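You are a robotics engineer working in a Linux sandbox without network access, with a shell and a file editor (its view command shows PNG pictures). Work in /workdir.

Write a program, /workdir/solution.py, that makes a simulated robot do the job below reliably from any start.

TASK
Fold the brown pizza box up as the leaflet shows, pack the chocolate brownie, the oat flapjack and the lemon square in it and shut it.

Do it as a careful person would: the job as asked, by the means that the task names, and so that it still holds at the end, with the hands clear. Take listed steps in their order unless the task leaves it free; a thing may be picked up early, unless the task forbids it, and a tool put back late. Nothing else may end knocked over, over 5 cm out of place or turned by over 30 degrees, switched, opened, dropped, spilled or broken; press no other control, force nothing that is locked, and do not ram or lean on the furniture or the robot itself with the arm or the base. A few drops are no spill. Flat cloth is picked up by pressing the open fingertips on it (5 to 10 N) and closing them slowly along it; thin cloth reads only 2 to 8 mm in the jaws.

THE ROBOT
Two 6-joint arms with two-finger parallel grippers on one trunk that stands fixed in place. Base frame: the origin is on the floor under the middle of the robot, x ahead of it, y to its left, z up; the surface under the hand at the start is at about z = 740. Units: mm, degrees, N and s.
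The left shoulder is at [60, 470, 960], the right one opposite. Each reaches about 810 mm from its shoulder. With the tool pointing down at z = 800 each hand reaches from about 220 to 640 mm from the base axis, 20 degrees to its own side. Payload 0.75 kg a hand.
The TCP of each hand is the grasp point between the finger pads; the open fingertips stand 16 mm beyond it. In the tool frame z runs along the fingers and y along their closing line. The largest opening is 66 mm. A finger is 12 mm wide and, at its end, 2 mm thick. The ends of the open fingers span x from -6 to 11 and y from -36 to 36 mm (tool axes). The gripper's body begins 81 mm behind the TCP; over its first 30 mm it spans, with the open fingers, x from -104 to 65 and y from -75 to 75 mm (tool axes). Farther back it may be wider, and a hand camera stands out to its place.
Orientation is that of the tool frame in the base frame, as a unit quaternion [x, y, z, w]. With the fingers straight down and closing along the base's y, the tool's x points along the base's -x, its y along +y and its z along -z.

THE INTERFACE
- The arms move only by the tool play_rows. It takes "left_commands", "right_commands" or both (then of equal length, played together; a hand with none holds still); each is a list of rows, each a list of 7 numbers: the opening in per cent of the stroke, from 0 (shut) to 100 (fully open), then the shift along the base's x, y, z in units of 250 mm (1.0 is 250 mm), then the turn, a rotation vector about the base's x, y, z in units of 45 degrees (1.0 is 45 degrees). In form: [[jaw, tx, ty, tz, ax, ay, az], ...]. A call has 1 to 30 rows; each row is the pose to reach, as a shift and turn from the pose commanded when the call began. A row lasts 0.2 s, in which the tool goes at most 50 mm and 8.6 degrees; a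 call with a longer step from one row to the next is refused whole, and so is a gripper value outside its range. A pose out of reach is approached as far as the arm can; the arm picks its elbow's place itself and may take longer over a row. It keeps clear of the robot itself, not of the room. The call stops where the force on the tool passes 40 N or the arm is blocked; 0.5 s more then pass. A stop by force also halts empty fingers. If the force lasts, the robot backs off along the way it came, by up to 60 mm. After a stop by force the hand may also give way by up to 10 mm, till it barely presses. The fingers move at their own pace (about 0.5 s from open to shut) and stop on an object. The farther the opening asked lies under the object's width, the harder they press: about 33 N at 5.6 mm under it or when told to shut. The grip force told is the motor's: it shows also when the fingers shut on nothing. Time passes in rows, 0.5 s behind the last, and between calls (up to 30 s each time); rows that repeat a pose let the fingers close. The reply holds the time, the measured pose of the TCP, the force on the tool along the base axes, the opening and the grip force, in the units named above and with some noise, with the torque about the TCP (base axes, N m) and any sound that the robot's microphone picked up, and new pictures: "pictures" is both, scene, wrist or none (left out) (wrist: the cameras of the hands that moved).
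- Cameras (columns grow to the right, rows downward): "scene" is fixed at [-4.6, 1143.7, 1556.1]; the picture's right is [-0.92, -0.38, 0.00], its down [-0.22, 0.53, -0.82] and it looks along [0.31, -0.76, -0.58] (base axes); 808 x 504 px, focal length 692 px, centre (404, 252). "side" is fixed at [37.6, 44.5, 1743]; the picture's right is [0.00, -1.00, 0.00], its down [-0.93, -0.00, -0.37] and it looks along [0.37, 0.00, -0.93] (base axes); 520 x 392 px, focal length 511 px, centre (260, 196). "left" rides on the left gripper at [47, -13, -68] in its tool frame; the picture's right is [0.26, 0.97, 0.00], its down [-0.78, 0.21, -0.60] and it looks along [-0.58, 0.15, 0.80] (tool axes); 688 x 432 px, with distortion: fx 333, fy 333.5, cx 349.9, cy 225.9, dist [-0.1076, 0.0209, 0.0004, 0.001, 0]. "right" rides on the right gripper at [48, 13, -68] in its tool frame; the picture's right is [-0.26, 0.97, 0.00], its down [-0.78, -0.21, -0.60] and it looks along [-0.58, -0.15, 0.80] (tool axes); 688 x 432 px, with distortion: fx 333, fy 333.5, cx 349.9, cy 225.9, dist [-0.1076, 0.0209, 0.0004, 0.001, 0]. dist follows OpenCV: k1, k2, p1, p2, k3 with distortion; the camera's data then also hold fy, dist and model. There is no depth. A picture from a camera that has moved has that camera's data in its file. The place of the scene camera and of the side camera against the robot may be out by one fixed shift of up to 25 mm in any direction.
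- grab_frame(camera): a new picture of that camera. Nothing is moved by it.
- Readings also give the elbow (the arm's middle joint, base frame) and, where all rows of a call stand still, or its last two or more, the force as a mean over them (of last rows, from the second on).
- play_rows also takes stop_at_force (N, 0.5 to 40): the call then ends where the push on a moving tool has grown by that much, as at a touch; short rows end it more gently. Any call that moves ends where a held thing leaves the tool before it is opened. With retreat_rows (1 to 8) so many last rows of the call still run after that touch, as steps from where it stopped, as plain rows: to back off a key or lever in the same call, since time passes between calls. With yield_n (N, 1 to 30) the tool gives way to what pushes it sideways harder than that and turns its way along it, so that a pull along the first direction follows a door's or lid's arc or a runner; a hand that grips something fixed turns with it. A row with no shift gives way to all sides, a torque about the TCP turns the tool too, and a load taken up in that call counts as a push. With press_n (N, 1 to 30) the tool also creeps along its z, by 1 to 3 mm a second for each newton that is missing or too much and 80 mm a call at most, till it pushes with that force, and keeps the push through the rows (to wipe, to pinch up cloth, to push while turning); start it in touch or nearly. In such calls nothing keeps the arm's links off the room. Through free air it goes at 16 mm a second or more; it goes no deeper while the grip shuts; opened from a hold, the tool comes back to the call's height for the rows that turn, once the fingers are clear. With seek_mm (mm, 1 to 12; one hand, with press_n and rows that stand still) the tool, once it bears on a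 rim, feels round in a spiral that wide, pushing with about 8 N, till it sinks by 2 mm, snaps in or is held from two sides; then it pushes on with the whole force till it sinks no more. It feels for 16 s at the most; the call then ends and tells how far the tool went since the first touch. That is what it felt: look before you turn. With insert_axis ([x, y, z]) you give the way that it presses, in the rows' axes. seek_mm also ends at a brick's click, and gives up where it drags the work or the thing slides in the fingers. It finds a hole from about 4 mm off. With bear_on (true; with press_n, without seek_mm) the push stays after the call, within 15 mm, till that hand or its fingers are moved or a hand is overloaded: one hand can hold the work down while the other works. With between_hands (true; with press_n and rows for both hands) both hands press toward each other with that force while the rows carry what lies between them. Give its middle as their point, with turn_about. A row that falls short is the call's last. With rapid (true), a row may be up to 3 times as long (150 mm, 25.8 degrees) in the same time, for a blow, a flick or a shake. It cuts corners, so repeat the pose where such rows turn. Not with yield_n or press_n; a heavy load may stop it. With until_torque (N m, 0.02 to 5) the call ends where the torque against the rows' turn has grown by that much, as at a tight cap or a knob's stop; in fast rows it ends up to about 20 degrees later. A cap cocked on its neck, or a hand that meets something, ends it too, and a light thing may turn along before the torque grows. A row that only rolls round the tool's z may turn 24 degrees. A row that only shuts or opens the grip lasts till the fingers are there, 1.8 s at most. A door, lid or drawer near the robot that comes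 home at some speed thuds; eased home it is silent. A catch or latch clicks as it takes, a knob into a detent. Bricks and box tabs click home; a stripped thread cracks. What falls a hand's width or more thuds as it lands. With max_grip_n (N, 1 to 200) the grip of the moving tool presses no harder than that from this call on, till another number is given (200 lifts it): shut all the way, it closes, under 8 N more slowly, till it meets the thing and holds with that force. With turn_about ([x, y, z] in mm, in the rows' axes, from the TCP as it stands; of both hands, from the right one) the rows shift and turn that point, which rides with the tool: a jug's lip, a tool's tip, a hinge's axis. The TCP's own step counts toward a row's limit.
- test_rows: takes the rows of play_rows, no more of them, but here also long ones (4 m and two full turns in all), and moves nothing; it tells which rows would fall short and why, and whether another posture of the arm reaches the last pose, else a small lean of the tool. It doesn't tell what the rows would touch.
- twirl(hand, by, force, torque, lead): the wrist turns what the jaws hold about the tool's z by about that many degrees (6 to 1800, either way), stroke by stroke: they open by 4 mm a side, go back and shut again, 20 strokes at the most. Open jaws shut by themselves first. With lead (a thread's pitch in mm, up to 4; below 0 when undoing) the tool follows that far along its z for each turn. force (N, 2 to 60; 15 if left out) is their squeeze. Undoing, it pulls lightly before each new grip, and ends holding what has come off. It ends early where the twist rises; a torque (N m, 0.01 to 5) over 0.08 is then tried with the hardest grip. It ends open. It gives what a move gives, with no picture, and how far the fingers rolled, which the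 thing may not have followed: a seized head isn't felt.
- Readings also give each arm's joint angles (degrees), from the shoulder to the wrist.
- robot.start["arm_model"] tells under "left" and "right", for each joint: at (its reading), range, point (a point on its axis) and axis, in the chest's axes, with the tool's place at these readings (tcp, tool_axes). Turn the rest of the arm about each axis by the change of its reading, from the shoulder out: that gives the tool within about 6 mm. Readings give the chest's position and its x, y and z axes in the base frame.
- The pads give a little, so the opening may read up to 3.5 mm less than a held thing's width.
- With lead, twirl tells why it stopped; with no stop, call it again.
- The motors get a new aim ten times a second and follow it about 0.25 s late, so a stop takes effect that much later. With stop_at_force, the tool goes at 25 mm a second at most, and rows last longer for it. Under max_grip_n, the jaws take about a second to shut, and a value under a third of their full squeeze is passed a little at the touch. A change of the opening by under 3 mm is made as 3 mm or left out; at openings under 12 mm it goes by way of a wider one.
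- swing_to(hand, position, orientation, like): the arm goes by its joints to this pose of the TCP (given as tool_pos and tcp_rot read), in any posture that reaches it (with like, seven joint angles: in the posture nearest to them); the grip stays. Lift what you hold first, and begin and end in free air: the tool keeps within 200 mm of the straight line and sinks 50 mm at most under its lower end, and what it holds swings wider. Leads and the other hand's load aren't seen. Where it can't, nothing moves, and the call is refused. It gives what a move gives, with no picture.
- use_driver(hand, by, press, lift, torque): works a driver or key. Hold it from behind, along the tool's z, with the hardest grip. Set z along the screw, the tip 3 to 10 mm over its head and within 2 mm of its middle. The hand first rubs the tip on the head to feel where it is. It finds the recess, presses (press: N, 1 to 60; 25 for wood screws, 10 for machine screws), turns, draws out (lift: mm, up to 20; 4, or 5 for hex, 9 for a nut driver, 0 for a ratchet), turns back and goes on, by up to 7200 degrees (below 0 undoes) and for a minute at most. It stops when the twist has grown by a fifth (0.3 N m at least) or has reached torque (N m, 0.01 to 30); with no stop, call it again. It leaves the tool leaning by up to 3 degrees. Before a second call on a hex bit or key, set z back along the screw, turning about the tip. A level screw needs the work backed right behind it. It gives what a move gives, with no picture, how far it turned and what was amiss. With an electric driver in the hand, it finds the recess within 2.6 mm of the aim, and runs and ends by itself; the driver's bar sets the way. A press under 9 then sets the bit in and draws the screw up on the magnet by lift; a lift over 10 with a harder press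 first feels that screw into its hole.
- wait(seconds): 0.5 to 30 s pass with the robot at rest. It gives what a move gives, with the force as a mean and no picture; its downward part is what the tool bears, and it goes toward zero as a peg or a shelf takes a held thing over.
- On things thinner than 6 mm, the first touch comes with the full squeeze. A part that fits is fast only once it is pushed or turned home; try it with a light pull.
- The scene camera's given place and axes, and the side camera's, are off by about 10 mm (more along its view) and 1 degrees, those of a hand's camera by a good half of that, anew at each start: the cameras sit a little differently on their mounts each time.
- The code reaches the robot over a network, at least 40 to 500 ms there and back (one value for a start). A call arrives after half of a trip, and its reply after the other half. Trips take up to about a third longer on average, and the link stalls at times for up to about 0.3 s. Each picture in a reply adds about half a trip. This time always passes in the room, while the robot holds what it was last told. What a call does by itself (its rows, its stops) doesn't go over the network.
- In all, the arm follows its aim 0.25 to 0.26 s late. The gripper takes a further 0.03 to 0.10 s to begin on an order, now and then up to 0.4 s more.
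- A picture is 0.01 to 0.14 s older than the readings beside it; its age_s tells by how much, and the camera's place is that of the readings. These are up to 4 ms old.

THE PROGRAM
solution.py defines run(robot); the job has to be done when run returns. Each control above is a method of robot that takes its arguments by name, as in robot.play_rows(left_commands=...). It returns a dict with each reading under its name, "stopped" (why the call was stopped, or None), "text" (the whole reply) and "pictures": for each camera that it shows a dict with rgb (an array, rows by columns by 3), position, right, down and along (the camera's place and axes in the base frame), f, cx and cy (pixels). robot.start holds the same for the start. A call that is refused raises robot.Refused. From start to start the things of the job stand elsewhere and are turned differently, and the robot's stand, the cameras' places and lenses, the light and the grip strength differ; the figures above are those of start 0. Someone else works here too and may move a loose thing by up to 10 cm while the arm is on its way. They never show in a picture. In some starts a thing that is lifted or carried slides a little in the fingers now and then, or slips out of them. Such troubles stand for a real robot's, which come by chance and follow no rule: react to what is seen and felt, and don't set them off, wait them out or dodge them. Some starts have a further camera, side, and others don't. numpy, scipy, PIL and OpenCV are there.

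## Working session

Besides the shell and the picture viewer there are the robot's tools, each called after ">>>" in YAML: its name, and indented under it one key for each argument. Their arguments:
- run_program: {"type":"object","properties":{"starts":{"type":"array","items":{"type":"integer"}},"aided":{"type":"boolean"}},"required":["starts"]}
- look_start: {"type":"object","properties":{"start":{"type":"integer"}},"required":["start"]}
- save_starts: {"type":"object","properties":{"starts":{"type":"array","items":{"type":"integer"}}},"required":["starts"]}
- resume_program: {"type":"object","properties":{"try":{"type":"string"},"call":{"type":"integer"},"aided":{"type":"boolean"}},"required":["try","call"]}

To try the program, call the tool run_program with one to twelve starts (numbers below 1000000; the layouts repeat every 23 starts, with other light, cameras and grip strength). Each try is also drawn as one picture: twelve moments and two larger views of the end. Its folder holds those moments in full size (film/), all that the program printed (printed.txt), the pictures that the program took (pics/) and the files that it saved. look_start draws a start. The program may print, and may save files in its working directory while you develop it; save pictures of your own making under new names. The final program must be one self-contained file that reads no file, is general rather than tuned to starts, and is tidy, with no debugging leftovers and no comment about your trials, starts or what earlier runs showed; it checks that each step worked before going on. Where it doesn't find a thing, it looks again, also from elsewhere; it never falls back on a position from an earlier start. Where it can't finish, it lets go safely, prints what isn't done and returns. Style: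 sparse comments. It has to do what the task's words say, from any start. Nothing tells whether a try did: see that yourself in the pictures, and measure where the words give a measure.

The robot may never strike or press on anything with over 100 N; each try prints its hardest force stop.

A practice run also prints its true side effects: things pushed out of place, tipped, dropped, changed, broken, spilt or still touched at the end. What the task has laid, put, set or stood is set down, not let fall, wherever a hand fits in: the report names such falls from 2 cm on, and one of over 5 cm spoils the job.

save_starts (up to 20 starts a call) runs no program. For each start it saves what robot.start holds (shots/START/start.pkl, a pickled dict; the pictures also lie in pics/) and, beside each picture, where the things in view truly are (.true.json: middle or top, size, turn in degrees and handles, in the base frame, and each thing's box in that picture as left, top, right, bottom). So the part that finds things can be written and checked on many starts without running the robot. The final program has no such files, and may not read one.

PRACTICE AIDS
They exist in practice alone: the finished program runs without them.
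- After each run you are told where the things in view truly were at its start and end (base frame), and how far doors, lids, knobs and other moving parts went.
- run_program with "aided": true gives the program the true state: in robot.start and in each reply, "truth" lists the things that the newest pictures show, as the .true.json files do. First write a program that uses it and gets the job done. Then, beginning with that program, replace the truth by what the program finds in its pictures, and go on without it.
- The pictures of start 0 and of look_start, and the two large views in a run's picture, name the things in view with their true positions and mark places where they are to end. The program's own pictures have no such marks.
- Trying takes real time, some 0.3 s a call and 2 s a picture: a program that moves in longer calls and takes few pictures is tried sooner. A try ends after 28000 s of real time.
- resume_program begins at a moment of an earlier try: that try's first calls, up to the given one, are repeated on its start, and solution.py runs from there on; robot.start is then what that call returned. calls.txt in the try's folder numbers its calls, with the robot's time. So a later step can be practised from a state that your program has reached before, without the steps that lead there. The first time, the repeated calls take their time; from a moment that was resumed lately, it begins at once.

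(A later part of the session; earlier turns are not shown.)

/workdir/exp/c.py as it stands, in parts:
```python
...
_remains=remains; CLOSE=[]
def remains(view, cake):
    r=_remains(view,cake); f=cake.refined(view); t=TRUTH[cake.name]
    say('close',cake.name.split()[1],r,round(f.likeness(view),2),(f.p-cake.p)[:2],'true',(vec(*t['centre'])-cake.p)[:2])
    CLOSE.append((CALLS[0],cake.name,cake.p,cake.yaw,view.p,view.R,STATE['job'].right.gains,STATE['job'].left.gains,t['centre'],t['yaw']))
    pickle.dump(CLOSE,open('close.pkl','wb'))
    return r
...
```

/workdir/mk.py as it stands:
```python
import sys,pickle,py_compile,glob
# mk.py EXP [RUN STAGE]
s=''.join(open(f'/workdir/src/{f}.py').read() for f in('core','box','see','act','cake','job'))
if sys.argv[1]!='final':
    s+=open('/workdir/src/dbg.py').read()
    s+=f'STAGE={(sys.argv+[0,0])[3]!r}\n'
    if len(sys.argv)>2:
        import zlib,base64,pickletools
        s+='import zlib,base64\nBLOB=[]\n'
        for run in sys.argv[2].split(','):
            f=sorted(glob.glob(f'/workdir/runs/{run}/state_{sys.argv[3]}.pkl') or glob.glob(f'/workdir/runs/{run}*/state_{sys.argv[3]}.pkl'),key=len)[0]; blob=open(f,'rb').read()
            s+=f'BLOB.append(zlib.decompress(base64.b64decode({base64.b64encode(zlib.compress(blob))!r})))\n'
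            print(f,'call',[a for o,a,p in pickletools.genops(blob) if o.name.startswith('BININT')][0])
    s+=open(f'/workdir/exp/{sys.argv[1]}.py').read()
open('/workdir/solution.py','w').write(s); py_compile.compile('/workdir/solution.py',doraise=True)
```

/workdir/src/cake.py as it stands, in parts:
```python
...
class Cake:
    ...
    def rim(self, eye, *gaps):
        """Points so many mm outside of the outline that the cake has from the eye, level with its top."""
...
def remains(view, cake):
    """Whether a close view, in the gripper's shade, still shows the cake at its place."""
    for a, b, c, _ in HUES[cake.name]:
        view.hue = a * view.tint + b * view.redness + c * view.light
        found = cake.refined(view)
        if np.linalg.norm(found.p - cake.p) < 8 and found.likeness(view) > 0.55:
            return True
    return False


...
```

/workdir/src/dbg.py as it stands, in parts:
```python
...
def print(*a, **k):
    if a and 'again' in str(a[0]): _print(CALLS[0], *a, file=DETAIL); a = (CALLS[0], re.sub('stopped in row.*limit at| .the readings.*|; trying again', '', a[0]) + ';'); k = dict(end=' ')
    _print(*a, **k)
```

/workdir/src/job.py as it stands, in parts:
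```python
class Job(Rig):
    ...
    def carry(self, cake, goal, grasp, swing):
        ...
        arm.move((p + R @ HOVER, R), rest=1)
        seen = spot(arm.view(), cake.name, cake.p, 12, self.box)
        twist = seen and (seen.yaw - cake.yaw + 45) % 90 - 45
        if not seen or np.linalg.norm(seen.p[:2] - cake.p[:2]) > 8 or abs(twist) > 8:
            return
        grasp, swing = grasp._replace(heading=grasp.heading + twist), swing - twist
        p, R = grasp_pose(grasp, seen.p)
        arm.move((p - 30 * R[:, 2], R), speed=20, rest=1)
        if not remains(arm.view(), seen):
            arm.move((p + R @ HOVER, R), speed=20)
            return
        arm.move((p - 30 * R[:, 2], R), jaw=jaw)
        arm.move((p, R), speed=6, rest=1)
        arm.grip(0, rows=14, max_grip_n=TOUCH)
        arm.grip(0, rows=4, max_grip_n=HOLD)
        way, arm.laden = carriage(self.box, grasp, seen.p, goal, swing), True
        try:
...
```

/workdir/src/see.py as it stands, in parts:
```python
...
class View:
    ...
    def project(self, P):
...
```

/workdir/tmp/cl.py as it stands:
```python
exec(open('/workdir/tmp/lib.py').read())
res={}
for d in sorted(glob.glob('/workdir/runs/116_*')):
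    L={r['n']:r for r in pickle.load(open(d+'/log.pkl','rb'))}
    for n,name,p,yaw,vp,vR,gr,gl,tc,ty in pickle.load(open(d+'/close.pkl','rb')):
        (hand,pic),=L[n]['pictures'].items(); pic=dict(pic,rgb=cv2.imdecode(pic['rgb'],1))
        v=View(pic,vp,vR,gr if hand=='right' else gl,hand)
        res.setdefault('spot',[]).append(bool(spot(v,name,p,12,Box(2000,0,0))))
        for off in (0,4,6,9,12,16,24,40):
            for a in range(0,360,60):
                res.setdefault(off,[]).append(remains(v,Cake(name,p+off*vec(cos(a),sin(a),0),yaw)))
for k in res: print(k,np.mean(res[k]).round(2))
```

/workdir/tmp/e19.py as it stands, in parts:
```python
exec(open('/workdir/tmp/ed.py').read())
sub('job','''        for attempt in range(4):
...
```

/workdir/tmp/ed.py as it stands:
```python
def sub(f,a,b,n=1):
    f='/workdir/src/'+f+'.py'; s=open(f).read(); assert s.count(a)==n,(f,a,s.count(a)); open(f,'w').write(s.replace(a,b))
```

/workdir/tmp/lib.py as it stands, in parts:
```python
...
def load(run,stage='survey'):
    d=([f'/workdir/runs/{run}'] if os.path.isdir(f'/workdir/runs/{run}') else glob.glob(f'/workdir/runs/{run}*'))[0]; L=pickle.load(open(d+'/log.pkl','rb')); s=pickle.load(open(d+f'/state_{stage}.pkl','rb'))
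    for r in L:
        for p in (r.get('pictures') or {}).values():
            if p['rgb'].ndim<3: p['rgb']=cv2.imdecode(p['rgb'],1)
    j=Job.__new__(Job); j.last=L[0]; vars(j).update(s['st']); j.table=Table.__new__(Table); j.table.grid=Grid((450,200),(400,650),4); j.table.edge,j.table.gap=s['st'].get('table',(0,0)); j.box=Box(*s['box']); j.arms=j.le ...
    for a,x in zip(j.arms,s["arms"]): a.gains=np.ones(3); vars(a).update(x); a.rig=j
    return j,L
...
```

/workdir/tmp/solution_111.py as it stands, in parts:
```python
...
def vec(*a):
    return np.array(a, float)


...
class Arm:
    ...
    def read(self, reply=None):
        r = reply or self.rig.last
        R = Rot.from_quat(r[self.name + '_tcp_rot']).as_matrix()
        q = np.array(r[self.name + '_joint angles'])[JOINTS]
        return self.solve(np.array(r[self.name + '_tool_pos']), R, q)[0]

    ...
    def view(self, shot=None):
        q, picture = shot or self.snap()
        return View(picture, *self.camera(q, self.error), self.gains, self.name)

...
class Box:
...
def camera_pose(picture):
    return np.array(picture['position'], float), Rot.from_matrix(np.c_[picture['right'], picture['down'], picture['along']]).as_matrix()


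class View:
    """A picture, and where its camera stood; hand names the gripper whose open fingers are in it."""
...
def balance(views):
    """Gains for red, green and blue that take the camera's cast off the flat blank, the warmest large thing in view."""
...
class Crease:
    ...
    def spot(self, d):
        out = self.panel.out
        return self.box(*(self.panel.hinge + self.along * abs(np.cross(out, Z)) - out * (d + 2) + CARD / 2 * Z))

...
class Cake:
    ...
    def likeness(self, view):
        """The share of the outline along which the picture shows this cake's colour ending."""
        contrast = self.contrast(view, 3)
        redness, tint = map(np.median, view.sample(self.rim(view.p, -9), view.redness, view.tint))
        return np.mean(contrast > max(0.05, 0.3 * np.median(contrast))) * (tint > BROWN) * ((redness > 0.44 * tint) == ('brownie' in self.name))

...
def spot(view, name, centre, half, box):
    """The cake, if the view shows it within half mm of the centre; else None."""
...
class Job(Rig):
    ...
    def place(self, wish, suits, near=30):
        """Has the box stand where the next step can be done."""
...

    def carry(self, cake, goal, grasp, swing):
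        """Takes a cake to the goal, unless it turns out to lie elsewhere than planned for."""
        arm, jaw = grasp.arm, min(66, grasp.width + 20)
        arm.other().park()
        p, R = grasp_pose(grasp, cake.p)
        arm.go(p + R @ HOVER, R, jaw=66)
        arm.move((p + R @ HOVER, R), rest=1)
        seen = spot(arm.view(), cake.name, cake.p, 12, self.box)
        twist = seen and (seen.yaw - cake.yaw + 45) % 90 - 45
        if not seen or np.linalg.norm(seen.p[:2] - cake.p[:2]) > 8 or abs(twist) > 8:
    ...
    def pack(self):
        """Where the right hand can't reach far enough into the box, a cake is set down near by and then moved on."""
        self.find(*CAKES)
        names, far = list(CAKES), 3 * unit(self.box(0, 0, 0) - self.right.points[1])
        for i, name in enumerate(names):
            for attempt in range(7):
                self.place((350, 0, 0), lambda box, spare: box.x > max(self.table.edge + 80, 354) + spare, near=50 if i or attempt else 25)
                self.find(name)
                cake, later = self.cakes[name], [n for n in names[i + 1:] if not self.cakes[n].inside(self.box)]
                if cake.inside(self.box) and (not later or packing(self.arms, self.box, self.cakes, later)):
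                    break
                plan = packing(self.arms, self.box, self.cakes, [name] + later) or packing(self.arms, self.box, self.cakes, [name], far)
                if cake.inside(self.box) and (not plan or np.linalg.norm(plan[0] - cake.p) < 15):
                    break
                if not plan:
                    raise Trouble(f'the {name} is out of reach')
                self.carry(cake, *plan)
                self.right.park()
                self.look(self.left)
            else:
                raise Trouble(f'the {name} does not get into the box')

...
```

```bash
cd /workdir && sed -i "s/pickle.load(open(d+'\/log.pkl','rb'))}/pickle.load(open(d+'\/log.pkl','rb')) if 'n' in r and r.get('pictures')}/" tmp/cl.py && python3 tmp/cl.py; cat > solution.py <<'E'
def run(robot):
    def show(r):
        print(r['t'], r['right_tool_pos'], r['right_force'], r['right_grip_width'])
        for x in r.get('truth') or []:
            if 'lemon' in x['name']: print('  ', x['centre'], x['yaw'], x['tilt'])
    show(robot.start)
    show(robot.play_rows(right_commands=[[100, 0, 0, 0, 0, 0, 0]], pictures='wrist'))
E
```

```text
spot 1.0
0 1.0
4 1.0
6 1.0
9 0.02
12 0.02
16 0.03
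24 0.03
40 0.0
```

>>> resume_program:
  try: "114_start120"
  call: 768
  aided: true

```text
start 120: the program ran to its end; ended at 1918 s after 1 calls; force stops 1, the hardest at 40 N; side effects: none; picture: runs/117_start120/film.png
truly, at the start (base frame, mm): brown pizza box middle [446.0, 151.0, 741.0], turned -17.0 degrees; chocolate brownie middle [581.0, -244.0, 758.0], turned 31.0 degrees; brown pizza box inside top [446.0, 153.0, 743.0], turned -17.0 degrees; oat flapjack middle [547.0, -172.0, 757.0], turned 21.0 degrees; lemon square middle [513.0, -99.0, 757.0], turned 28.0 degrees; brown pizza box left side middle [343.0, 184.0, 741.0], turned to 0.0 degrees (shut 90.0, open 0.0); brown pizza box left front ear middle [308.0, 74.0, 741.0], turned to -0.0 degrees (shut 90.0, open 0.0); brown pizza box inner wall middle [396.0, -9.0, 741.0], turned to 0.0 degrees (shut 90.0, open 0.0); brown pizza box front wall middle [412.0, 43.0, 741.0], turned to -0.0 degrees (shut 90.0, open 0.0); brown pizza box left back ear middle [376.0, 291.0, 741.0], turned to 0.0 degrees (shut 90.0, open 0.0); brown pizza box wall top middle [404.0, 17.0, 741.0], turned to -0.0 degrees (shut 90.0, open 0.0); brown pizza box back wall middle [480.0, 259.0, 741.0], turned to -0.0 degrees (shut 90.0, open 0.0); white serving board middle [547.0, -172.0, 744.0], turned 25.0 degrees; brown pizza box right front ear middle [514.0, 9.0, 741.0], turned to -0.0 degrees (shut 90.0, open 0.0); brown pizza box right side middle [549.0, 119.0, 741.0], turned to 0.0 degrees (shut 90.0, open 0.0); brown pizza box left lid wing middle [419.0, 395.0, 741.0], turned to 0.0 degrees (shut 90.0, open 0.0)
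truly, at the end (base frame, mm): brown pizza box middle [402.0, 50.0, 741.0], turned 0.0 degrees; chocolate brownie middle [364.0, 31.0, 753.0], turned 7.0 degrees; brown pizza box inside top [402.0, 51.0, 743.0], turned 0.0 degrees; oat flapjack middle [432.0, 22.0, 752.0], turned 58.0 degrees; lemon square middle [522.0, -128.0, 757.0], turned 28.0 degrees; brown pizza box right front ear middle [458.0, -36.0, 766.0], turned to 89.6 degrees (shut 90.0, open 0.0); white serving board middle [547.0, -172.0, 744.0], turned 25.0 degrees; brown pizza box wall top middle [403.0, -36.0, 789.0], turned to 91.8 degrees (shut 90.0, open 0.0); brown pizza box front wall middle [403.0, -40.0, 766.0], turned to 89.4 degrees (shut 90.0, open 0.0); brown pizza box inner wall middle [403.0, -33.0, 766.0], turned to 87.3 degrees (shut 90.0, open 0.0); brown pizza box lid flap middle [400.0, 304.0, 897.0], turned to 57.7 degrees (shut 90.0, open 0.0); brown pizza box right side middle [487.0, 50.0, 766.0], turned to 89.4 degrees (shut 90.0, open 0.0); brown pizza box left front ear middle [348.0, -37.0, 766.0], turned to 89.6 degrees (shut 90.0, open 0.0); brown pizza box left lid wing middle [323.0, 231.0, 842.0], turned to 96.3 degrees (shut 90.0, open 0.0); brown pizza box left side middle [318.0, 49.0, 766.0], turned to 89.5 degrees (shut 90.0, open 0.0); brown pizza box lid middle [401.0, 241.0, 825.0], turned to -0.7 degrees (shut 90.0, open 0.0)
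truly, parts that move: brown pizza box left side turns from 90 (shut) to 0 (open) degrees: 0 at the start, 0 to 146.1 on the way, 89.5 at the end; brown pizza box left front ear turns from 90 (shut) to 0 (open) degrees: -0 at the start, -23.5 to 155.3 on the way, 89.6 at the end; brown pizza box inner wall turns from 90 (shut) to 0 (open) degrees: 0 at the start, -0.2 to 107.7 on the way, 87.3 at the end; brown pizza box front wall turns from 90 (shut) to 0 (open) degrees: -0 at the start, -2 to 90.5 on the way, 89.4 at the end; brown pizza box left back ear turns from 90 (shut) to 0 (open) degrees: 0 at the start, -23.9 to 156.6 on the way, 90.3 at the end; brown pizza box wall top turns from 90 (shut) to 0 (open) degrees: -0 at the start, -0.3 to 99.7 on the way, 91.8 at the end; brown pizza box back wall turns from 90 (shut) to 0 (open) degrees: -0 at the start, -1 to 90.5 on the way, 39.7 at the end; brown pizza box right front ear turns from 90 (shut) to 0 (open) degrees: -0 at the start, -23.4 to 152.8 on the way, 89.6 at the end
1916.9 [498.7, -112.2, 798.5] [-7.0, -6.4, 2.3] 60.0
   [522.0, -128.0, 757.0] 28.0 0
1917.8 [500.0, -111.9, 798.8] [-5.0, -4.6, 2.4] 66.0
   [522.0, -128.0, 757.0] 28.0 0
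```

```bash
cd /workdir && cp tmp/solution_111.py solution.py; d=$(ls -dt runs/* | head -1); echo $d; ls $d/pics | tail -3
```

```text
runs/117_start120
830_right.json
830_right.png
```

```bash
cd /workdir && python3 - <<'E'
exec(open('tmp/ed.py').read())
sub('cake','found.likeness(view) > 0.55','found.likeness(view) > 0.65')
sub('cake','''def remains(view, cake):
    """Whether a close view, in the gripper's shade, still shows the cake at its place."""''','''def remains(view, cake):
    """Whether the view still shows the cake at its place."""''')
sub('job','def carry(self, cake, goal, grasp, swing):','def carry(self, cake, goal, grasp, swing, wary):')
sub('job','if not remains(arm.view(), seen):','if wary and not remains(arm.view(), seen):')
sub('job','self.carry(cake, *plan)','self.carry(cake, *plan, wary=attempt < 4)')
sub('job','''"""Takes a cake to the goal, unless it turns out to lie elsewhere than planned for."""''','''"""Takes a cake to the goal, unless it turns out to lie elsewhere than planned for; a wary hand looks again from close by."""''')
E
python3 tmp/cl.py; cat > tmp/cl2.py <<'E'
exec(open('/workdir/tmp/lib.py').read())
m=json.load(open('/workdir/runs/117_start120/pics/830_right.json')); m['rgb']=cv2.imread('/workdir/runs/117_start120/pics/830_right.png')[...,::-1].copy()
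v=View(m,*camera_pose(m),(1,1,1),'right'); v=View(m,*camera_pose(m),balance([v]),'right')
c=spot(v,'lemon square',vec(522,-128,748),40,Box(2000,0,0)); print(c.p,c.yaw)
print('at its new place',remains(v,c),'at its old place',remains(v,Cake(c.name,c.p+(513-522,-99+128,0),c.yaw)))
E
python3 tmp/cl2.py; python3 mk.py final; diff tmp/solution_111.py solution.py; python3 -m pyflakes solution.py 2>&1 | head
```

```text
spot 1.0
0 1.0
4 1.0
6 1.0
9 0.01
12 0.0
16 0.01
24 0.02
40 0.0
1151a1152,1161
> def remains(view, cake):
>     """Whether the view still shows the cake at its place."""
>     for a, b, c, _ in HUES[cake.name]:
>         view.hue = a * view.tint + b * view.redness + c * view.light
>         found = cake.refined(view)
>         if np.linalg.norm(found.p - cake.p) < 8 and found.likeness(view) > 0.65:
>             return True
>     return False
> 
> 
1669,1670c1679,1680
<     def carry(self, cake, goal, grasp, swing):
<         """Takes a cake to the goal, unless it turns out to lie elsewhere than planned for."""
---
>     def carry(self, cake, goal, grasp, swing, wary):
>         """Takes a cake to the goal, unless it turns out to lie elsewhere than planned for; a wary hand looks again from close by."""
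1682c1692,1696
<         arm.move((p - 30 * R[:, 2], R), speed=20, jaw=jaw, rest=1)
---
>         arm.move((p - 30 * R[:, 2], R), speed=20, rest=1)
>         if wary and not remains(arm.view(), seen):
>             arm.move((p + R @ HOVER, R), speed=20)
>             return
>         arm.move((p - 30 * R[:, 2], R), jaw=jaw)
1721c1735
<                 self.carry(cake, *plan)
---
>                 self.carry(cake, *plan, wary=attempt < 4)
python3.13: No module named pyflakesTraceback (most recent call last):
  File "/workdir/tmp/cl2.py", line 4, in <module>
    c=spot(v,'lemon square',vec(522,-128,748),40,Box(2000,0,0)); print(c.p,c.yaw)
                                                                       ^^^
AttributeError: 'NoneType' object has no attribute 'p'
```

```bash
cd /workdir && cat > tmp/cl2.py <<'E'
exec(open('/workdir/tmp/lib.py').read())
def view(f):
    m=json.load(open(f+'.json')); m['rgb']=cv2.imread(f+'.png')[...,::-1].copy()
    return View(m,*camera_pose(m),(1,1,1),'right')
a=view('/workdir/runs/114_start120/pics/827_right'); b=view('/workdir/runs/117_start120/pics/830_right')
c=spot(a,'lemon square',vec(513,-99,748),60,Box(2000,0,0)); print(c.p,c.yaw)
print('hover view',remains(a,c),'close view',remains(b,c))
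ims=[]
for v in (a,b):
    im=np.ascontiguousarray(v.rgb[...,::-1].astype(np.uint8))
    for u,w in v.project(c.rim(v.p,0))[0]: cv2.circle(im,(int(u),int(w)),2,(0,0,255),-1)
    ims.append(im)
cv2.imwrite('/workdir/tmp/v.png',np.hstack(ims))
E
python3 tmp/cl2.py
```

```text
[ 510.26 -103.53  748.  ] 26.068679395061963
hover view True close view False
```

View /workdir/tmp/v.png

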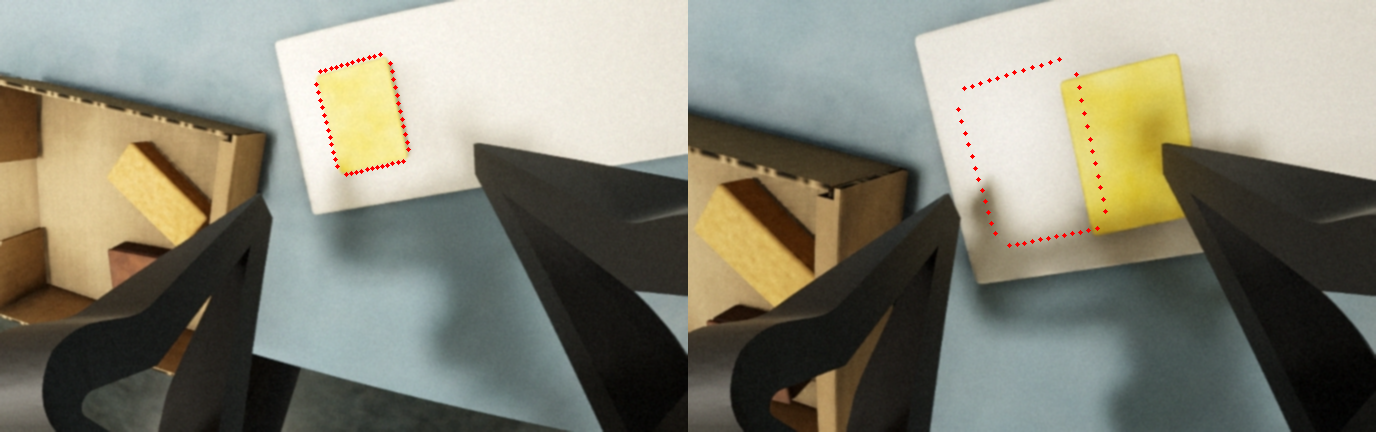

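```bash
cd /workdir && python3 mk.py final && cp solution.py tmp/solution_v2.py && rm -rf src_bak15 && cp -r src src_bak15 && md5sum solution.py
```

```text
c878590c2781f85fdf164e53cf28b75e  solution.py
```

>>> run_program:
  starts: [230,231,232,233,234,235]

```text
start 230: the program ran to its end; ended at 2282 s after 781 calls; force stops 1, the hardest at 40 N; side effects: none; picture: runs/118_start230/film.png
truly, at the start (base frame, mm): brown pizza box middle [359.0, 222.0, 741.0], turned -12.0 degrees; chocolate brownie middle [361.0, -261.0, 758.0], turned -26.0 degrees; brown pizza box inside top [359.0, 224.0, 743.0], turned -12.0 degrees; oat flapjack middle [403.0, -193.0, 757.0], turned -36.0 degrees; lemon square middle [445.0, -125.0, 757.0], turned -29.0 degrees; white serving board middle [403.0, -193.0, 744.0], turned -32.0 degrees; brown pizza box front wall middle [335.0, 112.0, 741.0], turned to -0.0 degrees (shut 90.0, open 0.0); brown pizza box wall top middle [329.0, 85.0, 741.0], turned to -0.0 degrees (shut 90.0, open 0.0); brown pizza box inner wall middle [323.0, 59.0, 741.0], turned to 0.0 degrees (shut 90.0, open 0.0); brown pizza box left front ear middle [229.0, 133.0, 741.0], turned to -0.0 degrees (shut 90.0, open 0.0); brown pizza box left side middle [253.0, 245.0, 741.0], turned to 0.0 degrees (shut 90.0, open 0.0); brown pizza box right front ear middle [440.0, 87.0, 741.0], turned to -0.0 degrees (shut 90.0, open 0.0); brown pizza box right side middle [464.0, 200.0, 741.0], turned to 0.0 degrees (shut 90.0, open 0.0); brown pizza box back wall middle [382.0, 333.0, 741.0], turned to -0.0 degrees (shut 90.0, open 0.0); brown pizza box left back ear middle [277.0, 355.0, 741.0], turned to 0.0 degrees (shut 90.0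, open 0.0); brown pizza box right back ear middle [488.0, 310.0, 741.0], turned to 0.0 degrees (shut 90.0, open 0.0)
truly, at the end (base frame, mm): brown pizza box middle [371.0, 41.0, 741.0], turned 0.0 degrees; chocolate brownie middle [333.0, 25.0, 753.0], turned -88.0 degrees; brown pizza box inside top [371.0, 43.0, 743.0], turned 0.0 degrees; oat flapjack middle [402.0, 11.0, 752.0], turned -65.0 degrees; lemon square middle [370.0, 81.0, 752.0], turned 50.0 degrees; brown pizza box lid middle [371.0, 48.0, 789.0], turned to 92.7 degrees (shut 90.0, open 0.0); brown pizza box left lid wing middle [291.0, 46.0, 771.0], turned to 87.7 degrees (shut 90.0, open 0.0); brown pizza box left back ear middle [315.0, 127.0, 766.0], turned to 89.8 degrees (shut 90.0, open 0.0); brown pizza box left side middle [287.0, 42.0, 766.0], turned to 89.5 degrees (shut 90.0, open 0.0); brown pizza box back wall middle [372.0, 131.0, 766.0], turned to 87.4 degrees (shut 90.0, open 0.0); brown pizza box wall top middle [371.0, -45.0, 789.0], turned to 90.7 degrees (shut 90.0, open 0.0); brown pizza box right back ear middle [429.0, 127.0, 766.0], turned to 89.4 degrees (shut 90.0, open 0.0); brown pizza box lid flap middle [371.0, -37.0, 770.0], turned to 86.9 degrees (shut 90.0, open 0.0); brown pizza box left front ear middle [316.0, -45.0, 766.0], turned to 89.6 degrees (shut 90.0, open 0.0); brown pizza box right lid wing middle [449.0, 44.0, 771.0], turned to 95.4 degrees (shut 90.0, open 0.0); brown pizza box inner wall middle [371.0, -41.0, 766.0], turned to 88.4 degrees (shut 90.0, open 0.0)
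truly, parts that move: brown pizza box front wall turns from 90 (shut) to 0 (open) degrees: -0 at the start, -1.6 to 90.6 on the way, 89.4 at the end; brown pizza box wall top turns from 90 (shut) to 0 (open) degrees: -0 at the start, -0.3 to 97.3 on the way, 90.7 at the end; brown pizza box inner wall turns from 90 (shut) to 0 (open) degrees: 0 at the start, -0.3 to 109.6 on the way, 88.4 at the end; brown pizza box left front ear turns from 90 (shut) to 0 (open) degrees: -0 at the start, -27.8 to 154.8 on the way, 89.6 at the end; brown pizza box left side turns from 90 (shut) to 0 (open) degrees: 0 at the start, 0 to 148 on the way, 89.5 at the end; brown pizza box right front ear turns from 90 (shut) to 0 (open) degrees: -0 at the start, -7.5 to 155 on the way, 89.6 at the end; brown pizza box right side turns from 90 (shut) to 0 (open) degrees: 0 at the start, 0 to 139.8 on the way, 89.3 at the end; brown pizza box back wall turns from 90 (shut) to 0 (open) degrees: -0 at the start, -0.9 to 90.5 on the way, 87.4 at the end
The box is folded, packed and shut.

start 231: the program ran to its end; ended at 2594 s after 943 calls; force stops 3, the hardest at 40 N; side effects: bake box inner is still touched; bake box flap is still touched; picture: runs/118_start231/film.png
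truly, at the start (base frame, mm): brown pizza box middle [517.0, 308.0, 741.0], turned -8.0 degrees; chocolate brownie middle [443.0, -53.0, 758.0], turned -121.0 degrees; brown pizza box inside top [517.0, 309.0, 743.0], turned -8.0 degrees; oat flapjack middle [507.0, -101.0, 757.0], turned -131.0 degrees; lemon square middle [571.0, -149.0, 757.0], turned -124.0 degrees; brown pizza box left front ear middle [393.0, 210.0, 741.0], turned to -0.0 degrees (shut 90.0, open 0.0); brown pizza box wall top middle [496.0, 168.0, 741.0], turned to -0.0 degrees (shut 90.0, open 0.0); brown pizza box front wall middle [500.0, 196.0, 741.0], turned to -0.0 degrees (shut 90.0, open 0.0); brown pizza box inner wall middle [492.0, 142.0, 741.0], turned to 0.0 degrees (shut 90.0, open 0.0); brown pizza box left side middle [410.0, 323.0, 741.0], turned to 0.0 degrees (shut 90.0, open 0.0); white serving board middle [507.0, -101.0, 744.0], turned -127.0 degrees; brown pizza box right front ear middle [607.0, 178.0, 741.0], turned to -0.0 degrees (shut 90.0, open 0.0); brown pizza box left back ear middle [426.0, 435.0, 741.0], turned to 0.0 degrees (shut 90.0, open 0.0); brown pizza box right side middle [624.0, 292.0, 741.0], turned to 0.0 degrees (shut 90.0, open 0.0); brown pizza box back wall middle [533.0, 420.0, 741.0], turned to -0.0 degrees (shut 90.0, open 0.0); brown pizza box right back ear middle [640.0, 403.0, 741.0], turned to 0.0 degrees (shut 90.0, open 0.0)
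truly, at the end (base frame, mm): brown pizza box middle [368.0, 474.0, 950.0], turned -18.0 degrees; brown pizza box inside top [368.0, 476.0, 951.0], turned -18.0 degrees; brown pizza box wall top middle [345.0, 404.0, 1015.0], turned to 90.9 degrees (shut 90.0, open 0.0); brown pizza box front wall middle [342.0, 396.0, 993.0], turned to 89.3 degrees (shut 90.0, open 0.0); brown pizza box inner wall middle [345.0, 403.0, 991.0], turned to 88.3 degrees (shut 90.0, open 0.0); brown pizza box lid middle [372.0, 490.0, 992.0], turned to 94.6 degrees (shut 90.0, open 0.0); brown pizza box right side middle [449.0, 454.0, 974.0], turned to 89.6 degrees (shut 90.0, open 0.0); brown pizza box right lid wing middle [446.0, 460.0, 975.0], turned to 91.7 degrees (shut 90.0, open 0.0); brown pizza box left side middle [289.0, 505.0, 973.0], turned to 89.6 degrees (shut 90.0, open 0.0); brown pizza box left lid wing middle [295.0, 508.0, 974.0], turned to 90.7 degrees (shut 90.0, open 0.0); brown pizza box back wall middle [396.0, 563.0, 953.0], turned to 87.2 degrees (shut 90.0, open 0.0); brown pizza box left back ear middle [340.0, 576.0, 954.0], turned to 89.4 degrees (shut 90.0, open 0.0); white serving board middle [508.0, -105.0, 744.0], turned -126.0 degrees
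truly, parts that move: brown pizza box left front ear turns from 90 (shut) to 0 (open) degrees: -0 at the start, -19.1 to 154.3 on the way, 89.6 at the end; brown pizza box wall top turns from 90 (shut) to 0 (open) degrees: -0 at the start, -0.8 to 98.8 on the way, 90.9 at the end; brown pizza box front wall turns from 90 (shut) to 0 (open) degrees: -0 at the start, -2.2 to 90.6 on the way, 89.3 at the end; brown pizza box inner wall turns from 90 (shut) to 0 (open) degrees: 0 at the start, 0 to 106.1 on the way, 88.3 at the end; brown pizza box left side turns from 90 (shut) to 0 (open) degrees: 0 at the start, 0 to 144.5 on the way, 89.6 at the end; brown pizza box right front ear turns from 90 (shut) to 0 (open) degrees: -0 at the start, -9 to 153.1 on the way, 89.6 at the end; brown pizza box left back ear turns from 90 (shut) to 0 (open) degrees: 0 at the start, -19.5 to 155.8 on the way, 89.4 at the end; brown pizza box right side turns from 90 (shut) to 0 (open) degrees: 0 at the start, 0 to 140.5 on the way, 89.6 at the end
the right hand cannot reach [427.  70. 904.]; trying again
the box is not found; trying again
Stopped: the box is not found. Not done: shutting the lid.

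start 232: the program ran to its end; ended at 1973 s after 735 calls; force stops 0; side effects: none; picture: runs/118_start232/film.png
truly, at the start (base frame, mm): brown pizza box middle [450.0, 213.0, 741.0], turned -1.0 degrees; chocolate brownie middle [446.0, -92.0, 758.0], turned -124.0 degrees; brown pizza box inside top [450.0, 215.0, 743.0], turned -1.0 degrees; oat flapjack middle [507.0, -143.0, 757.0], turned -134.0 degrees; lemon square middle [569.0, -194.0, 757.0], turned -127.0 degrees; brown pizza box left front ear middle [339.0, 101.0, 741.0], turned to -0.0 degrees (shut 90.0, open 0.0); brown pizza box left side middle [342.0, 216.0, 741.0], turned to 0.0 degrees (shut 90.0, open 0.0); brown pizza box front wall middle [447.0, 100.0, 741.0], turned to -0.0 degrees (shut 90.0, open 0.0); brown pizza box wall top middle [447.0, 73.0, 741.0], turned to -0.0 degrees (shut 90.0, open 0.0); brown pizza box inner wall middle [446.0, 46.0, 741.0], turned to 0.0 degrees (shut 90.0, open 0.0); white serving board middle [507.0, -143.0, 744.0], turned -130.0 degrees; brown pizza box left back ear middle [344.0, 328.0, 741.0], turned to 0.0 degrees (shut 90.0, open 0.0); brown pizza box right front ear middle [555.0, 96.0, 741.0], turned to -0.0 degrees (shut 90.0, open 0.0); brown pizza box right side middle [558.0, 211.0, 741.0], turned to 0.0 degrees (shut 90.0, open 0.0); brown pizza box back wall middle [452.0, 327.0, 741.0], turned to -0.0 degrees (shut 90.0, open 0.0); brown pizza box right back ear middle [560.0, 324.0, 741.0], turned to 0.0 degrees (shut 90.0, open 0.0)
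truly, at the end (base frame, mm): brown pizza box middle [367.0, 79.0, 741.0], turned -1.0 degrees; chocolate brownie middle [346.0, 125.0, 753.0], turned -104.0 degrees; brown pizza box inside top [367.0, 80.0, 743.0], turned -1.0 degrees; oat flapjack middle [331.0, 48.0, 752.0], turned -108.0 degrees; lemon square middle [402.0, 41.0, 752.0], turned -114.0 degrees; brown pizza box lid middle [368.0, 86.0, 788.0], turned to 93.4 degrees (shut 90.0, open 0.0); brown pizza box left lid wing middle [289.0, 84.0, 769.0], turned to 93.3 degrees (shut 90.0, open 0.0); brown pizza box left back ear middle [312.0, 165.0, 766.0], turned to 90.5 degrees (shut 90.0, open 0.0); brown pizza box left side middle [283.0, 80.0, 766.0], turned to 89.4 degrees (shut 90.0, open 0.0); brown pizza box back wall middle [369.0, 169.0, 766.0], turned to 87.5 degrees (shut 90.0, open 0.0); brown pizza box wall top middle [366.0, -7.0, 789.0], turned to 91.8 degrees (shut 90.0, open 0.0); brown pizza box right back ear middle [426.0, 163.0, 766.0], turned to 89.7 degrees (shut 90.0, open 0.0); brown pizza box left front ear middle [311.0, -6.0, 766.0], turned to 89.6 degrees (shut 90.0, open 0.0); brown pizza box lid flap middle [366.0, 1.0, 767.0], turned to 86.3 degrees (shut 90.0, open 0.0); brown pizza box right lid wing middle [445.0, 81.0, 770.0], turned to 97.5 degrees (shut 90.0, open 0.0); brown pizza box inner wall middle [366.0, -4.0, 766.0], turned to 87.3 degrees (shut 90.0, open 0.0)
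truly, parts that move: brown pizza box left front ear turns from 90 (shut) to 0 (open) degrees: -0 at the start, -27.8 to 154.3 on the way, 89.6 at the end; brown pizza box left side turns from 90 (shut) to 0 (open) degrees: 0 at the start, 0 to 148.1 on the way, 89.4 at the end; brown pizza box front wall turns from 90 (shut) to 0 (open) degrees: -0 at the start, -2.2 to 90.4 on the way, 89.4 at the end; brown pizza box wall top turns from 90 (shut) to 0 (open) degrees: -0 at the start, -0.3 to 97.3 on the way, 91.8 at the end; brown pizza box inner wall turns from 90 (shut) to 0 (open) degrees: 0 at the start, -0.7 to 107.7 on the way, 87.3 at the end; brown pizza box left back ear turns from 90 (shut) to 0 (open) degrees: 0 at the start, -27.9 to 156.7 on the way, 90.5 at the end; brown pizza box right front ear turns from 90 (shut) to 0 (open) degrees: -0 at the start, -28.4 to 154.7 on the way, 89.6 at the end; brown pizza box right side turns from 90 (shut) to 0 (open) degrees: 0 at the start, 0 to 146.8 on the way, 89.4 at the end
The box is folded, packed and shut.

start 233: the program ran to its end; ended at 2055 s after 830 calls; force stops 0; side effects: none; picture: runs/118_start233/film.png
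truly, at the start (base frame, mm): brown pizza box middle [434.0, 145.0, 741.0], turned 12.0 degrees; chocolate brownie middle [422.0, -262.0, 758.0], turned -18.0 degrees; brown pizza box inside top [433.0, 146.0, 743.0], turned 12.0 degrees; oat flapjack middle [454.0, -188.0, 757.0], turned -28.0 degrees; lemon square middle [486.0, -115.0, 757.0], turned -21.0 degrees; white serving board middle [454.0, -188.0, 744.0], turned -24.0 degrees; brown pizza box left side middle [328.0, 123.0, 741.0], turned to 0.0 degrees (shut 90.0, open 0.0); brown pizza box left front ear middle [351.0, 10.0, 741.0], turned to -0.0 degrees (shut 90.0, open 0.0); brown pizza box front wall middle [456.0, 34.0, 741.0], turned to -0.0 degrees (shut 90.0, open 0.0); brown pizza box left back ear middle [305.0, 233.0, 741.0], turned to 0.0 degrees (shut 90.0, open 0.0); brown pizza box wall top middle [462.0, 7.0, 741.0], turned to -0.0 degrees (shut 90.0, open 0.0); brown pizza box inner wall middle [467.0, -20.0, 741.0], turned to 0.0 degrees (shut 90.0, open 0.0); brown pizza box back wall middle [411.0, 256.0, 741.0], turned to -0.0 degrees (shut 90.0, open 0.0); brown pizza box right side middle [540.0, 166.0, 741.0], turned to 0.0 degrees (shut 90.0, open 0.0); brown pizza box right front ear middle [563.0, 54.0, 741.0], turned to -0.0 degrees (shut 90.0, open 0.0); brown pizza box right back ear middle [517.0, 277.0, 741.0], turned to 0.0 degrees (shut 90.0, open 0.0)
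truly, at the end (base frame, mm): brown pizza box middle [398.0, 101.0, 741.0], turned -1.0 degrees; chocolate brownie middle [359.0, 86.0, 753.0], turned 76.0 degrees; brown pizza box inside top [398.0, 103.0, 743.0], turned -1.0 degrees; oat flapjack middle [428.0, 69.0, 752.0], turned -80.0 degrees; lemon square middle [395.0, 142.0, 752.0], turned 37.0 degrees; brown pizza box lid middle [398.0, 108.0, 789.0], turned to 92.9 degrees (shut 90.0, open 0.0); brown pizza box left lid wing middle [320.0, 107.0, 770.0], turned to 96.5 degrees (shut 90.0, open 0.0); brown pizza box left side middle [313.0, 103.0, 766.0], turned to 89.5 degrees (shut 90.0, open 0.0); brown pizza box left back ear middle [342.0, 188.0, 766.0], turned to 90.0 degrees (shut 90.0, open 0.0); brown pizza box back wall middle [400.0, 191.0, 766.0], turned to 87.5 degrees (shut 90.0, open 0.0); brown pizza box wall top middle [395.0, 15.0, 789.0], turned to 90.7 degrees (shut 90.0, open 0.0); brown pizza box left front ear middle [340.0, 16.0, 766.0], turned to 89.6 degrees (shut 90.0, open 0.0); brown pizza box lid flap middle [396.0, 23.0, 769.0], turned to 86.8 degrees (shut 90.0, open 0.0); brown pizza box inner wall middle [396.0, 19.0, 766.0], turned to 88.5 degrees (shut 90.0, open 0.0); brown pizza box front wall middle [395.0, 12.0, 766.0], turned to 89.4 degrees (shut 90.0, open 0.0); brown pizza box right back ear middle [457.0, 185.0, 766.0], turned to 90.0 degrees (shut 90.0, open 0.0)
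truly, parts that move: brown pizza box left side turns from 90 (shut) to 0 (open) degrees: 0 at the start, 0 to 143.9 on the way, 89.5 at the end; brown pizza box left front ear turns from 90 (shut) to 0 (open) degrees: -0 at the start, -17.7 to 155.6 on the way, 89.6 at the end; brown pizza box front wall turns from 90 (shut) to 0 (open) degrees: -0 at the start, -1.8 to 90.5 on the way, 89.4 at the end; brown pizza box left back ear turns from 90 (shut) to 0 (open) degrees: 0 at the start, -18 to 156.3 on the way, 90 at the end; brown pizza box wall top turns from 90 (shut) to 0 (open) degrees: -0 at the start, -1 to 100.5 on the way, 90.7 at the end; brown pizza box inner wall turns from 90 (shut) to 0 (open) degrees: 0 at the start, -0.1 to 107.2 on the way, 88.5 at the end; brown pizza box back wall turns from 90 (shut) to 0 (open) degrees: -0 at the start, -0.3 to 90.5 on the way, 87.5 at the end; brown pizza box right side turns from 90 (shut) to 0 (open) degrees: 0 at the start, 0 to 142.6 on the way, 89.3 at the end
The box is folded, packed and shut.

start 234: the program ran to its end; ended at 2457 s after 982 calls; force stops 0; side effects: none; picture: runs/118_start234/film.png
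truly, at the start (base frame, mm): brown pizza box middle [476.0, 265.0, 741.0], turned 30.0 degrees; chocolate brownie middle [655.0, -205.0, 758.0], turned 79.0 degrees; brown pizza box inside top [475.0, 267.0, 743.0], turned 30.0 degrees; oat flapjack middle [578.0, -182.0, 757.0], turned 69.0 degrees; lemon square middle [502.0, -159.0, 757.0], turned 76.0 degrees; brown pizza box left side middle [382.0, 212.0, 741.0], turned to 0.0 degrees (shut 90.0, open 0.0); brown pizza box left front ear middle [438.0, 112.0, 741.0], turned to -0.0 degrees (shut 90.0, open 0.0); brown pizza box front wall middle [532.0, 167.0, 741.0], turned to -0.0 degrees (shut 90.0, open 0.0); brown pizza box left back ear middle [326.0, 310.0, 741.0], turned to 0.0 degrees (shut 90.0, open 0.0); brown pizza box wall top middle [545.0, 143.0, 741.0], turned to -0.0 degrees (shut 90.0, open 0.0); brown pizza box inner wall middle [558.0, 120.0, 741.0], turned to 0.0 degrees (shut 90.0, open 0.0); brown pizza box back wall middle [420.0, 364.0, 741.0], turned to -0.0 degrees (shut 90.0, open 0.0); brown pizza box right side middle [570.0, 319.0, 741.0], turned to -0.0 degrees (shut 90.0, open 0.0); brown pizza box right front ear middle [626.0, 219.0, 741.0], turned to -0.0 degrees (shut 90.0, open 0.0); brown pizza box left lid wing middle [279.0, 412.0, 741.0], turned to 0.0 degrees (shut 90.0, open 0.0); brown pizza box right back ear middle [514.0, 417.0, 741.0], turned to 0.0 degrees (shut 90.0, open 0.0)
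truly, at the end (base frame, mm): brown pizza box middle [476.0, 265.0, 741.0], turned 30.0 degrees; chocolate brownie middle [655.0, -205.0, 758.0], turned 79.0 degrees; brown pizza box inside top [475.0, 267.0, 743.0], turned 30.0 degrees; oat flapjack middle [578.0, -182.0, 757.0], turned 69.0 degrees; lemon square middle [502.0, -159.0, 757.0], turned 76.0 degrees; brown pizza box left lid wing middle [279.0, 412.0, 741.0], turned to 0.0 degrees (shut 90.0, open 0.0); brown pizza box left back ear middle [326.0, 310.0, 741.0], turned to 0.0 degrees (shut 90.0, open 0.0); brown pizza box back wall middle [420.0, 364.0, 741.0], turned to -0.0 degrees (shut 90.0, open 0.0); brown pizza box lid middle [366.0, 458.0, 741.0], turned to -0.0 degrees (shut 90.0, open 0.0); brown pizza box left side middle [382.0, 212.0, 741.0], turned to 0.0 degrees (shut 90.0, open 0.0); brown pizza box lid flap middle [315.0, 548.0, 741.0], turned to 0.0 degrees (shut 90.0, open 0.0); brown pizza box right lid wing middle [450.0, 509.0, 741.0], turned to 0.0 degrees (shut 90.0, open 0.0); brown pizza box right back ear middle [514.0, 417.0, 741.0], turned to 0.0 degrees (shut 90.0, open 0.0); brown pizza box right side middle [570.0, 319.0, 741.0], turned to -0.0 degrees (shut 90.0, open 0.0); brown pizza box left front ear middle [438.0, 112.0, 741.0], turned to -0.0 degrees (shut 90.0, open 0.0); brown pizza box front wall middle [532.0, 167.0, 741.0], turned to -0.0 degrees (shut 90.0, open 0.0)
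truly, parts that move: brown pizza box left side turns from 90 (shut) to 0 (open) degrees: 0 at the start, 0 to 0 on the way, 0 at the end; brown pizza box left front ear turns from 90 (shut) to 0 (open) degrees: -0 at the start, -0 to -0 on the way, -0 at the end; brown pizza box front wall turns from 90 (shut) to 0 (open) degrees: -0 at the start, -0 to -0 on the way, -0 at the end; brown pizza box left back ear turns from 90 (shut) to 0 (open) degrees: 0 at the start, 0 to 0 on the way, 0 at the end; brown pizza box wall top turns from 90 (shut) to 0 (open) degrees: -0 at the start, -0 to -0 on the way, -0 at the end; brown pizza box inner wall turns from 90 (shut) to 0 (open) degrees: 0 at the start, 0 to 0 on the way, 0 at the end; brown pizza box back wall turns from 90 (shut) to 0 (open) degrees: -0 at the start, -0 to -0 on the way, -0 at the end; brown pizza box right side turns from 90 (shut) to 0 (open) degrees: -0 at the start, -0 to -0 on the way, -0 at the end
the blank is not seen well enough; trying again
the blank is not seen well enough; trying again
the blank is not seen well enough; trying again
the blank is not seen well enough; trying again
Stopped: the blank is not seen well enough. Not done: finding the blank, the side walls, the ears, the front wall, the wall top, the inner wall and its tabs, the lid's wings and flap, the back wall, packing the cakes, shutting the lid.

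start 235: the program ran to its end; ended at 2326 s after 770 calls; force stops 1, the hardest at 40 N; side effects: none; picture: runs/118_start235/film.png
truly, at the start (base frame, mm): brown pizza box middle [446.0, 151.0, 741.0], turned -17.0 degrees; chocolate brownie middle [581.0, -244.0, 758.0], turned 31.0 degrees; brown pizza box inside top [446.0, 153.0, 743.0], turned -17.0 degrees; oat flapjack middle [547.0, -172.0, 757.0], turned 21.0 degrees; lemon square middle [513.0, -99.0, 757.0], turned 28.0 degrees; brown pizza box inner wall middle [396.0, -9.0, 741.0], turned to 0.0 degrees (shut 90.0, open 0.0); brown pizza box left front ear middle [308.0, 74.0, 741.0], turned to -0.0 degrees (shut 90.0, open 0.0); brown pizza box wall top middle [404.0, 17.0, 741.0], turned to -0.0 degrees (shut 90.0, open 0.0); brown pizza box left side middle [343.0, 184.0, 741.0], turned to 0.0 degrees (shut 90.0, open 0.0); brown pizza box front wall middle [412.0, 43.0, 741.0], turned to -0.0 degrees (shut 90.0, open 0.0); white serving board middle [547.0, -172.0, 744.0], turned 25.0 degrees; brown pizza box right front ear middle [514.0, 9.0, 741.0], turned to -0.0 degrees (shut 90.0, open 0.0); brown pizza box left back ear middle [376.0, 291.0, 741.0], turned to 0.0 degrees (shut 90.0, open 0.0); brown pizza box back wall middle [480.0, 259.0, 741.0], turned to -0.0 degrees (shut 90.0, open 0.0); brown pizza box right side middle [549.0, 119.0, 741.0], turned to 0.0 degrees (shut 90.0, open 0.0)
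truly, at the end (base frame, mm): brown pizza box middle [408.0, 110.0, 741.0], turned -1.0 degrees; chocolate brownie middle [371.0, 94.0, 753.0], turned 5.0 degrees; brown pizza box inside top [408.0, 112.0, 743.0], turned -1.0 degrees; oat flapjack middle [437.0, 80.0, 752.0], turned 56.0 degrees; lemon square middle [405.0, 151.0, 752.0], turned 61.0 degrees; brown pizza box left lid wing middle [329.0, 116.0, 769.0], turned to 92.4 degrees (shut 90.0, open 0.0); brown pizza box lid middle [408.0, 117.0, 788.0], turned to 93.8 degrees (shut 90.0, open 0.0); brown pizza box left side middle [324.0, 112.0, 766.0], turned to 89.7 degrees (shut 90.0, open 0.0); brown pizza box left back ear middle [352.0, 197.0, 766.0], turned to 89.4 degrees (shut 90.0, open 0.0); brown pizza box wall top middle [406.0, 24.0, 789.0], turned to 92.5 degrees (shut 90.0, open 0.0); brown pizza box back wall middle [410.0, 200.0, 766.0], turned to 87.5 degrees (shut 90.0, open 0.0); brown pizza box left front ear middle [351.0, 25.0, 766.0], turned to 89.6 degrees (shut 90.0, open 0.0); brown pizza box lid flap middle [406.0, 32.0, 766.0], turned to 85.9 degrees (shut 90.0, open 0.0); brown pizza box inner wall middle [406.0, 28.0, 766.0], turned to 86.6 degrees (shut 90.0, open 0.0); brown pizza box front wall middle [406.0, 21.0, 766.0], turned to 89.4 degrees (shut 90.0, open 0.0); brown pizza box right back ear middle [467.0, 195.0, 766.0], turned to 89.4 degrees (shut 90.0, open 0.0)
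truly, parts that move: brown pizza box inner wall turns from 90 (shut) to 0 (open) degrees: 0 at the start, 0 to 110 on the way, 86.6 at the end; brown pizza box left front ear turns from 90 (shut) to 0 (open) degrees: -0 at the start, -22.2 to 155.2 on the way, 89.6 at the end; brown pizza box wall top turns from 90 (shut) to 0 (open) degrees: -0 at the start, -0.2 to 96.6 on the way, 92.5 at the end; brown pizza box left side turns from 90 (shut) to 0 (open) degrees: 0 at the start, 0 to 145.7 on the way, 89.7 at the end; brown pizza box front wall turns from 90 (shut) to 0 (open) degrees: -0 at the start, -3.2 to 90.5 on the way, 89.4 at the end; brown pizza box right front ear turns from 90 (shut) to 0 (open) degrees: -0 at the start, -9.3 to 151.3 on the way, 89.6 at the end; brown pizza box left back ear turns from 90 (shut) to 0 (open) degrees: 0 at the start, -22.6 to 156.7 on the way, 89.4 at the end; brown pizza box back wall turns from 90 (shut) to 0 (open) degrees: -0 at the start, -0.9 to 90.5 on the way, 87.5 at the end
The box is folded, packed and shut.
```

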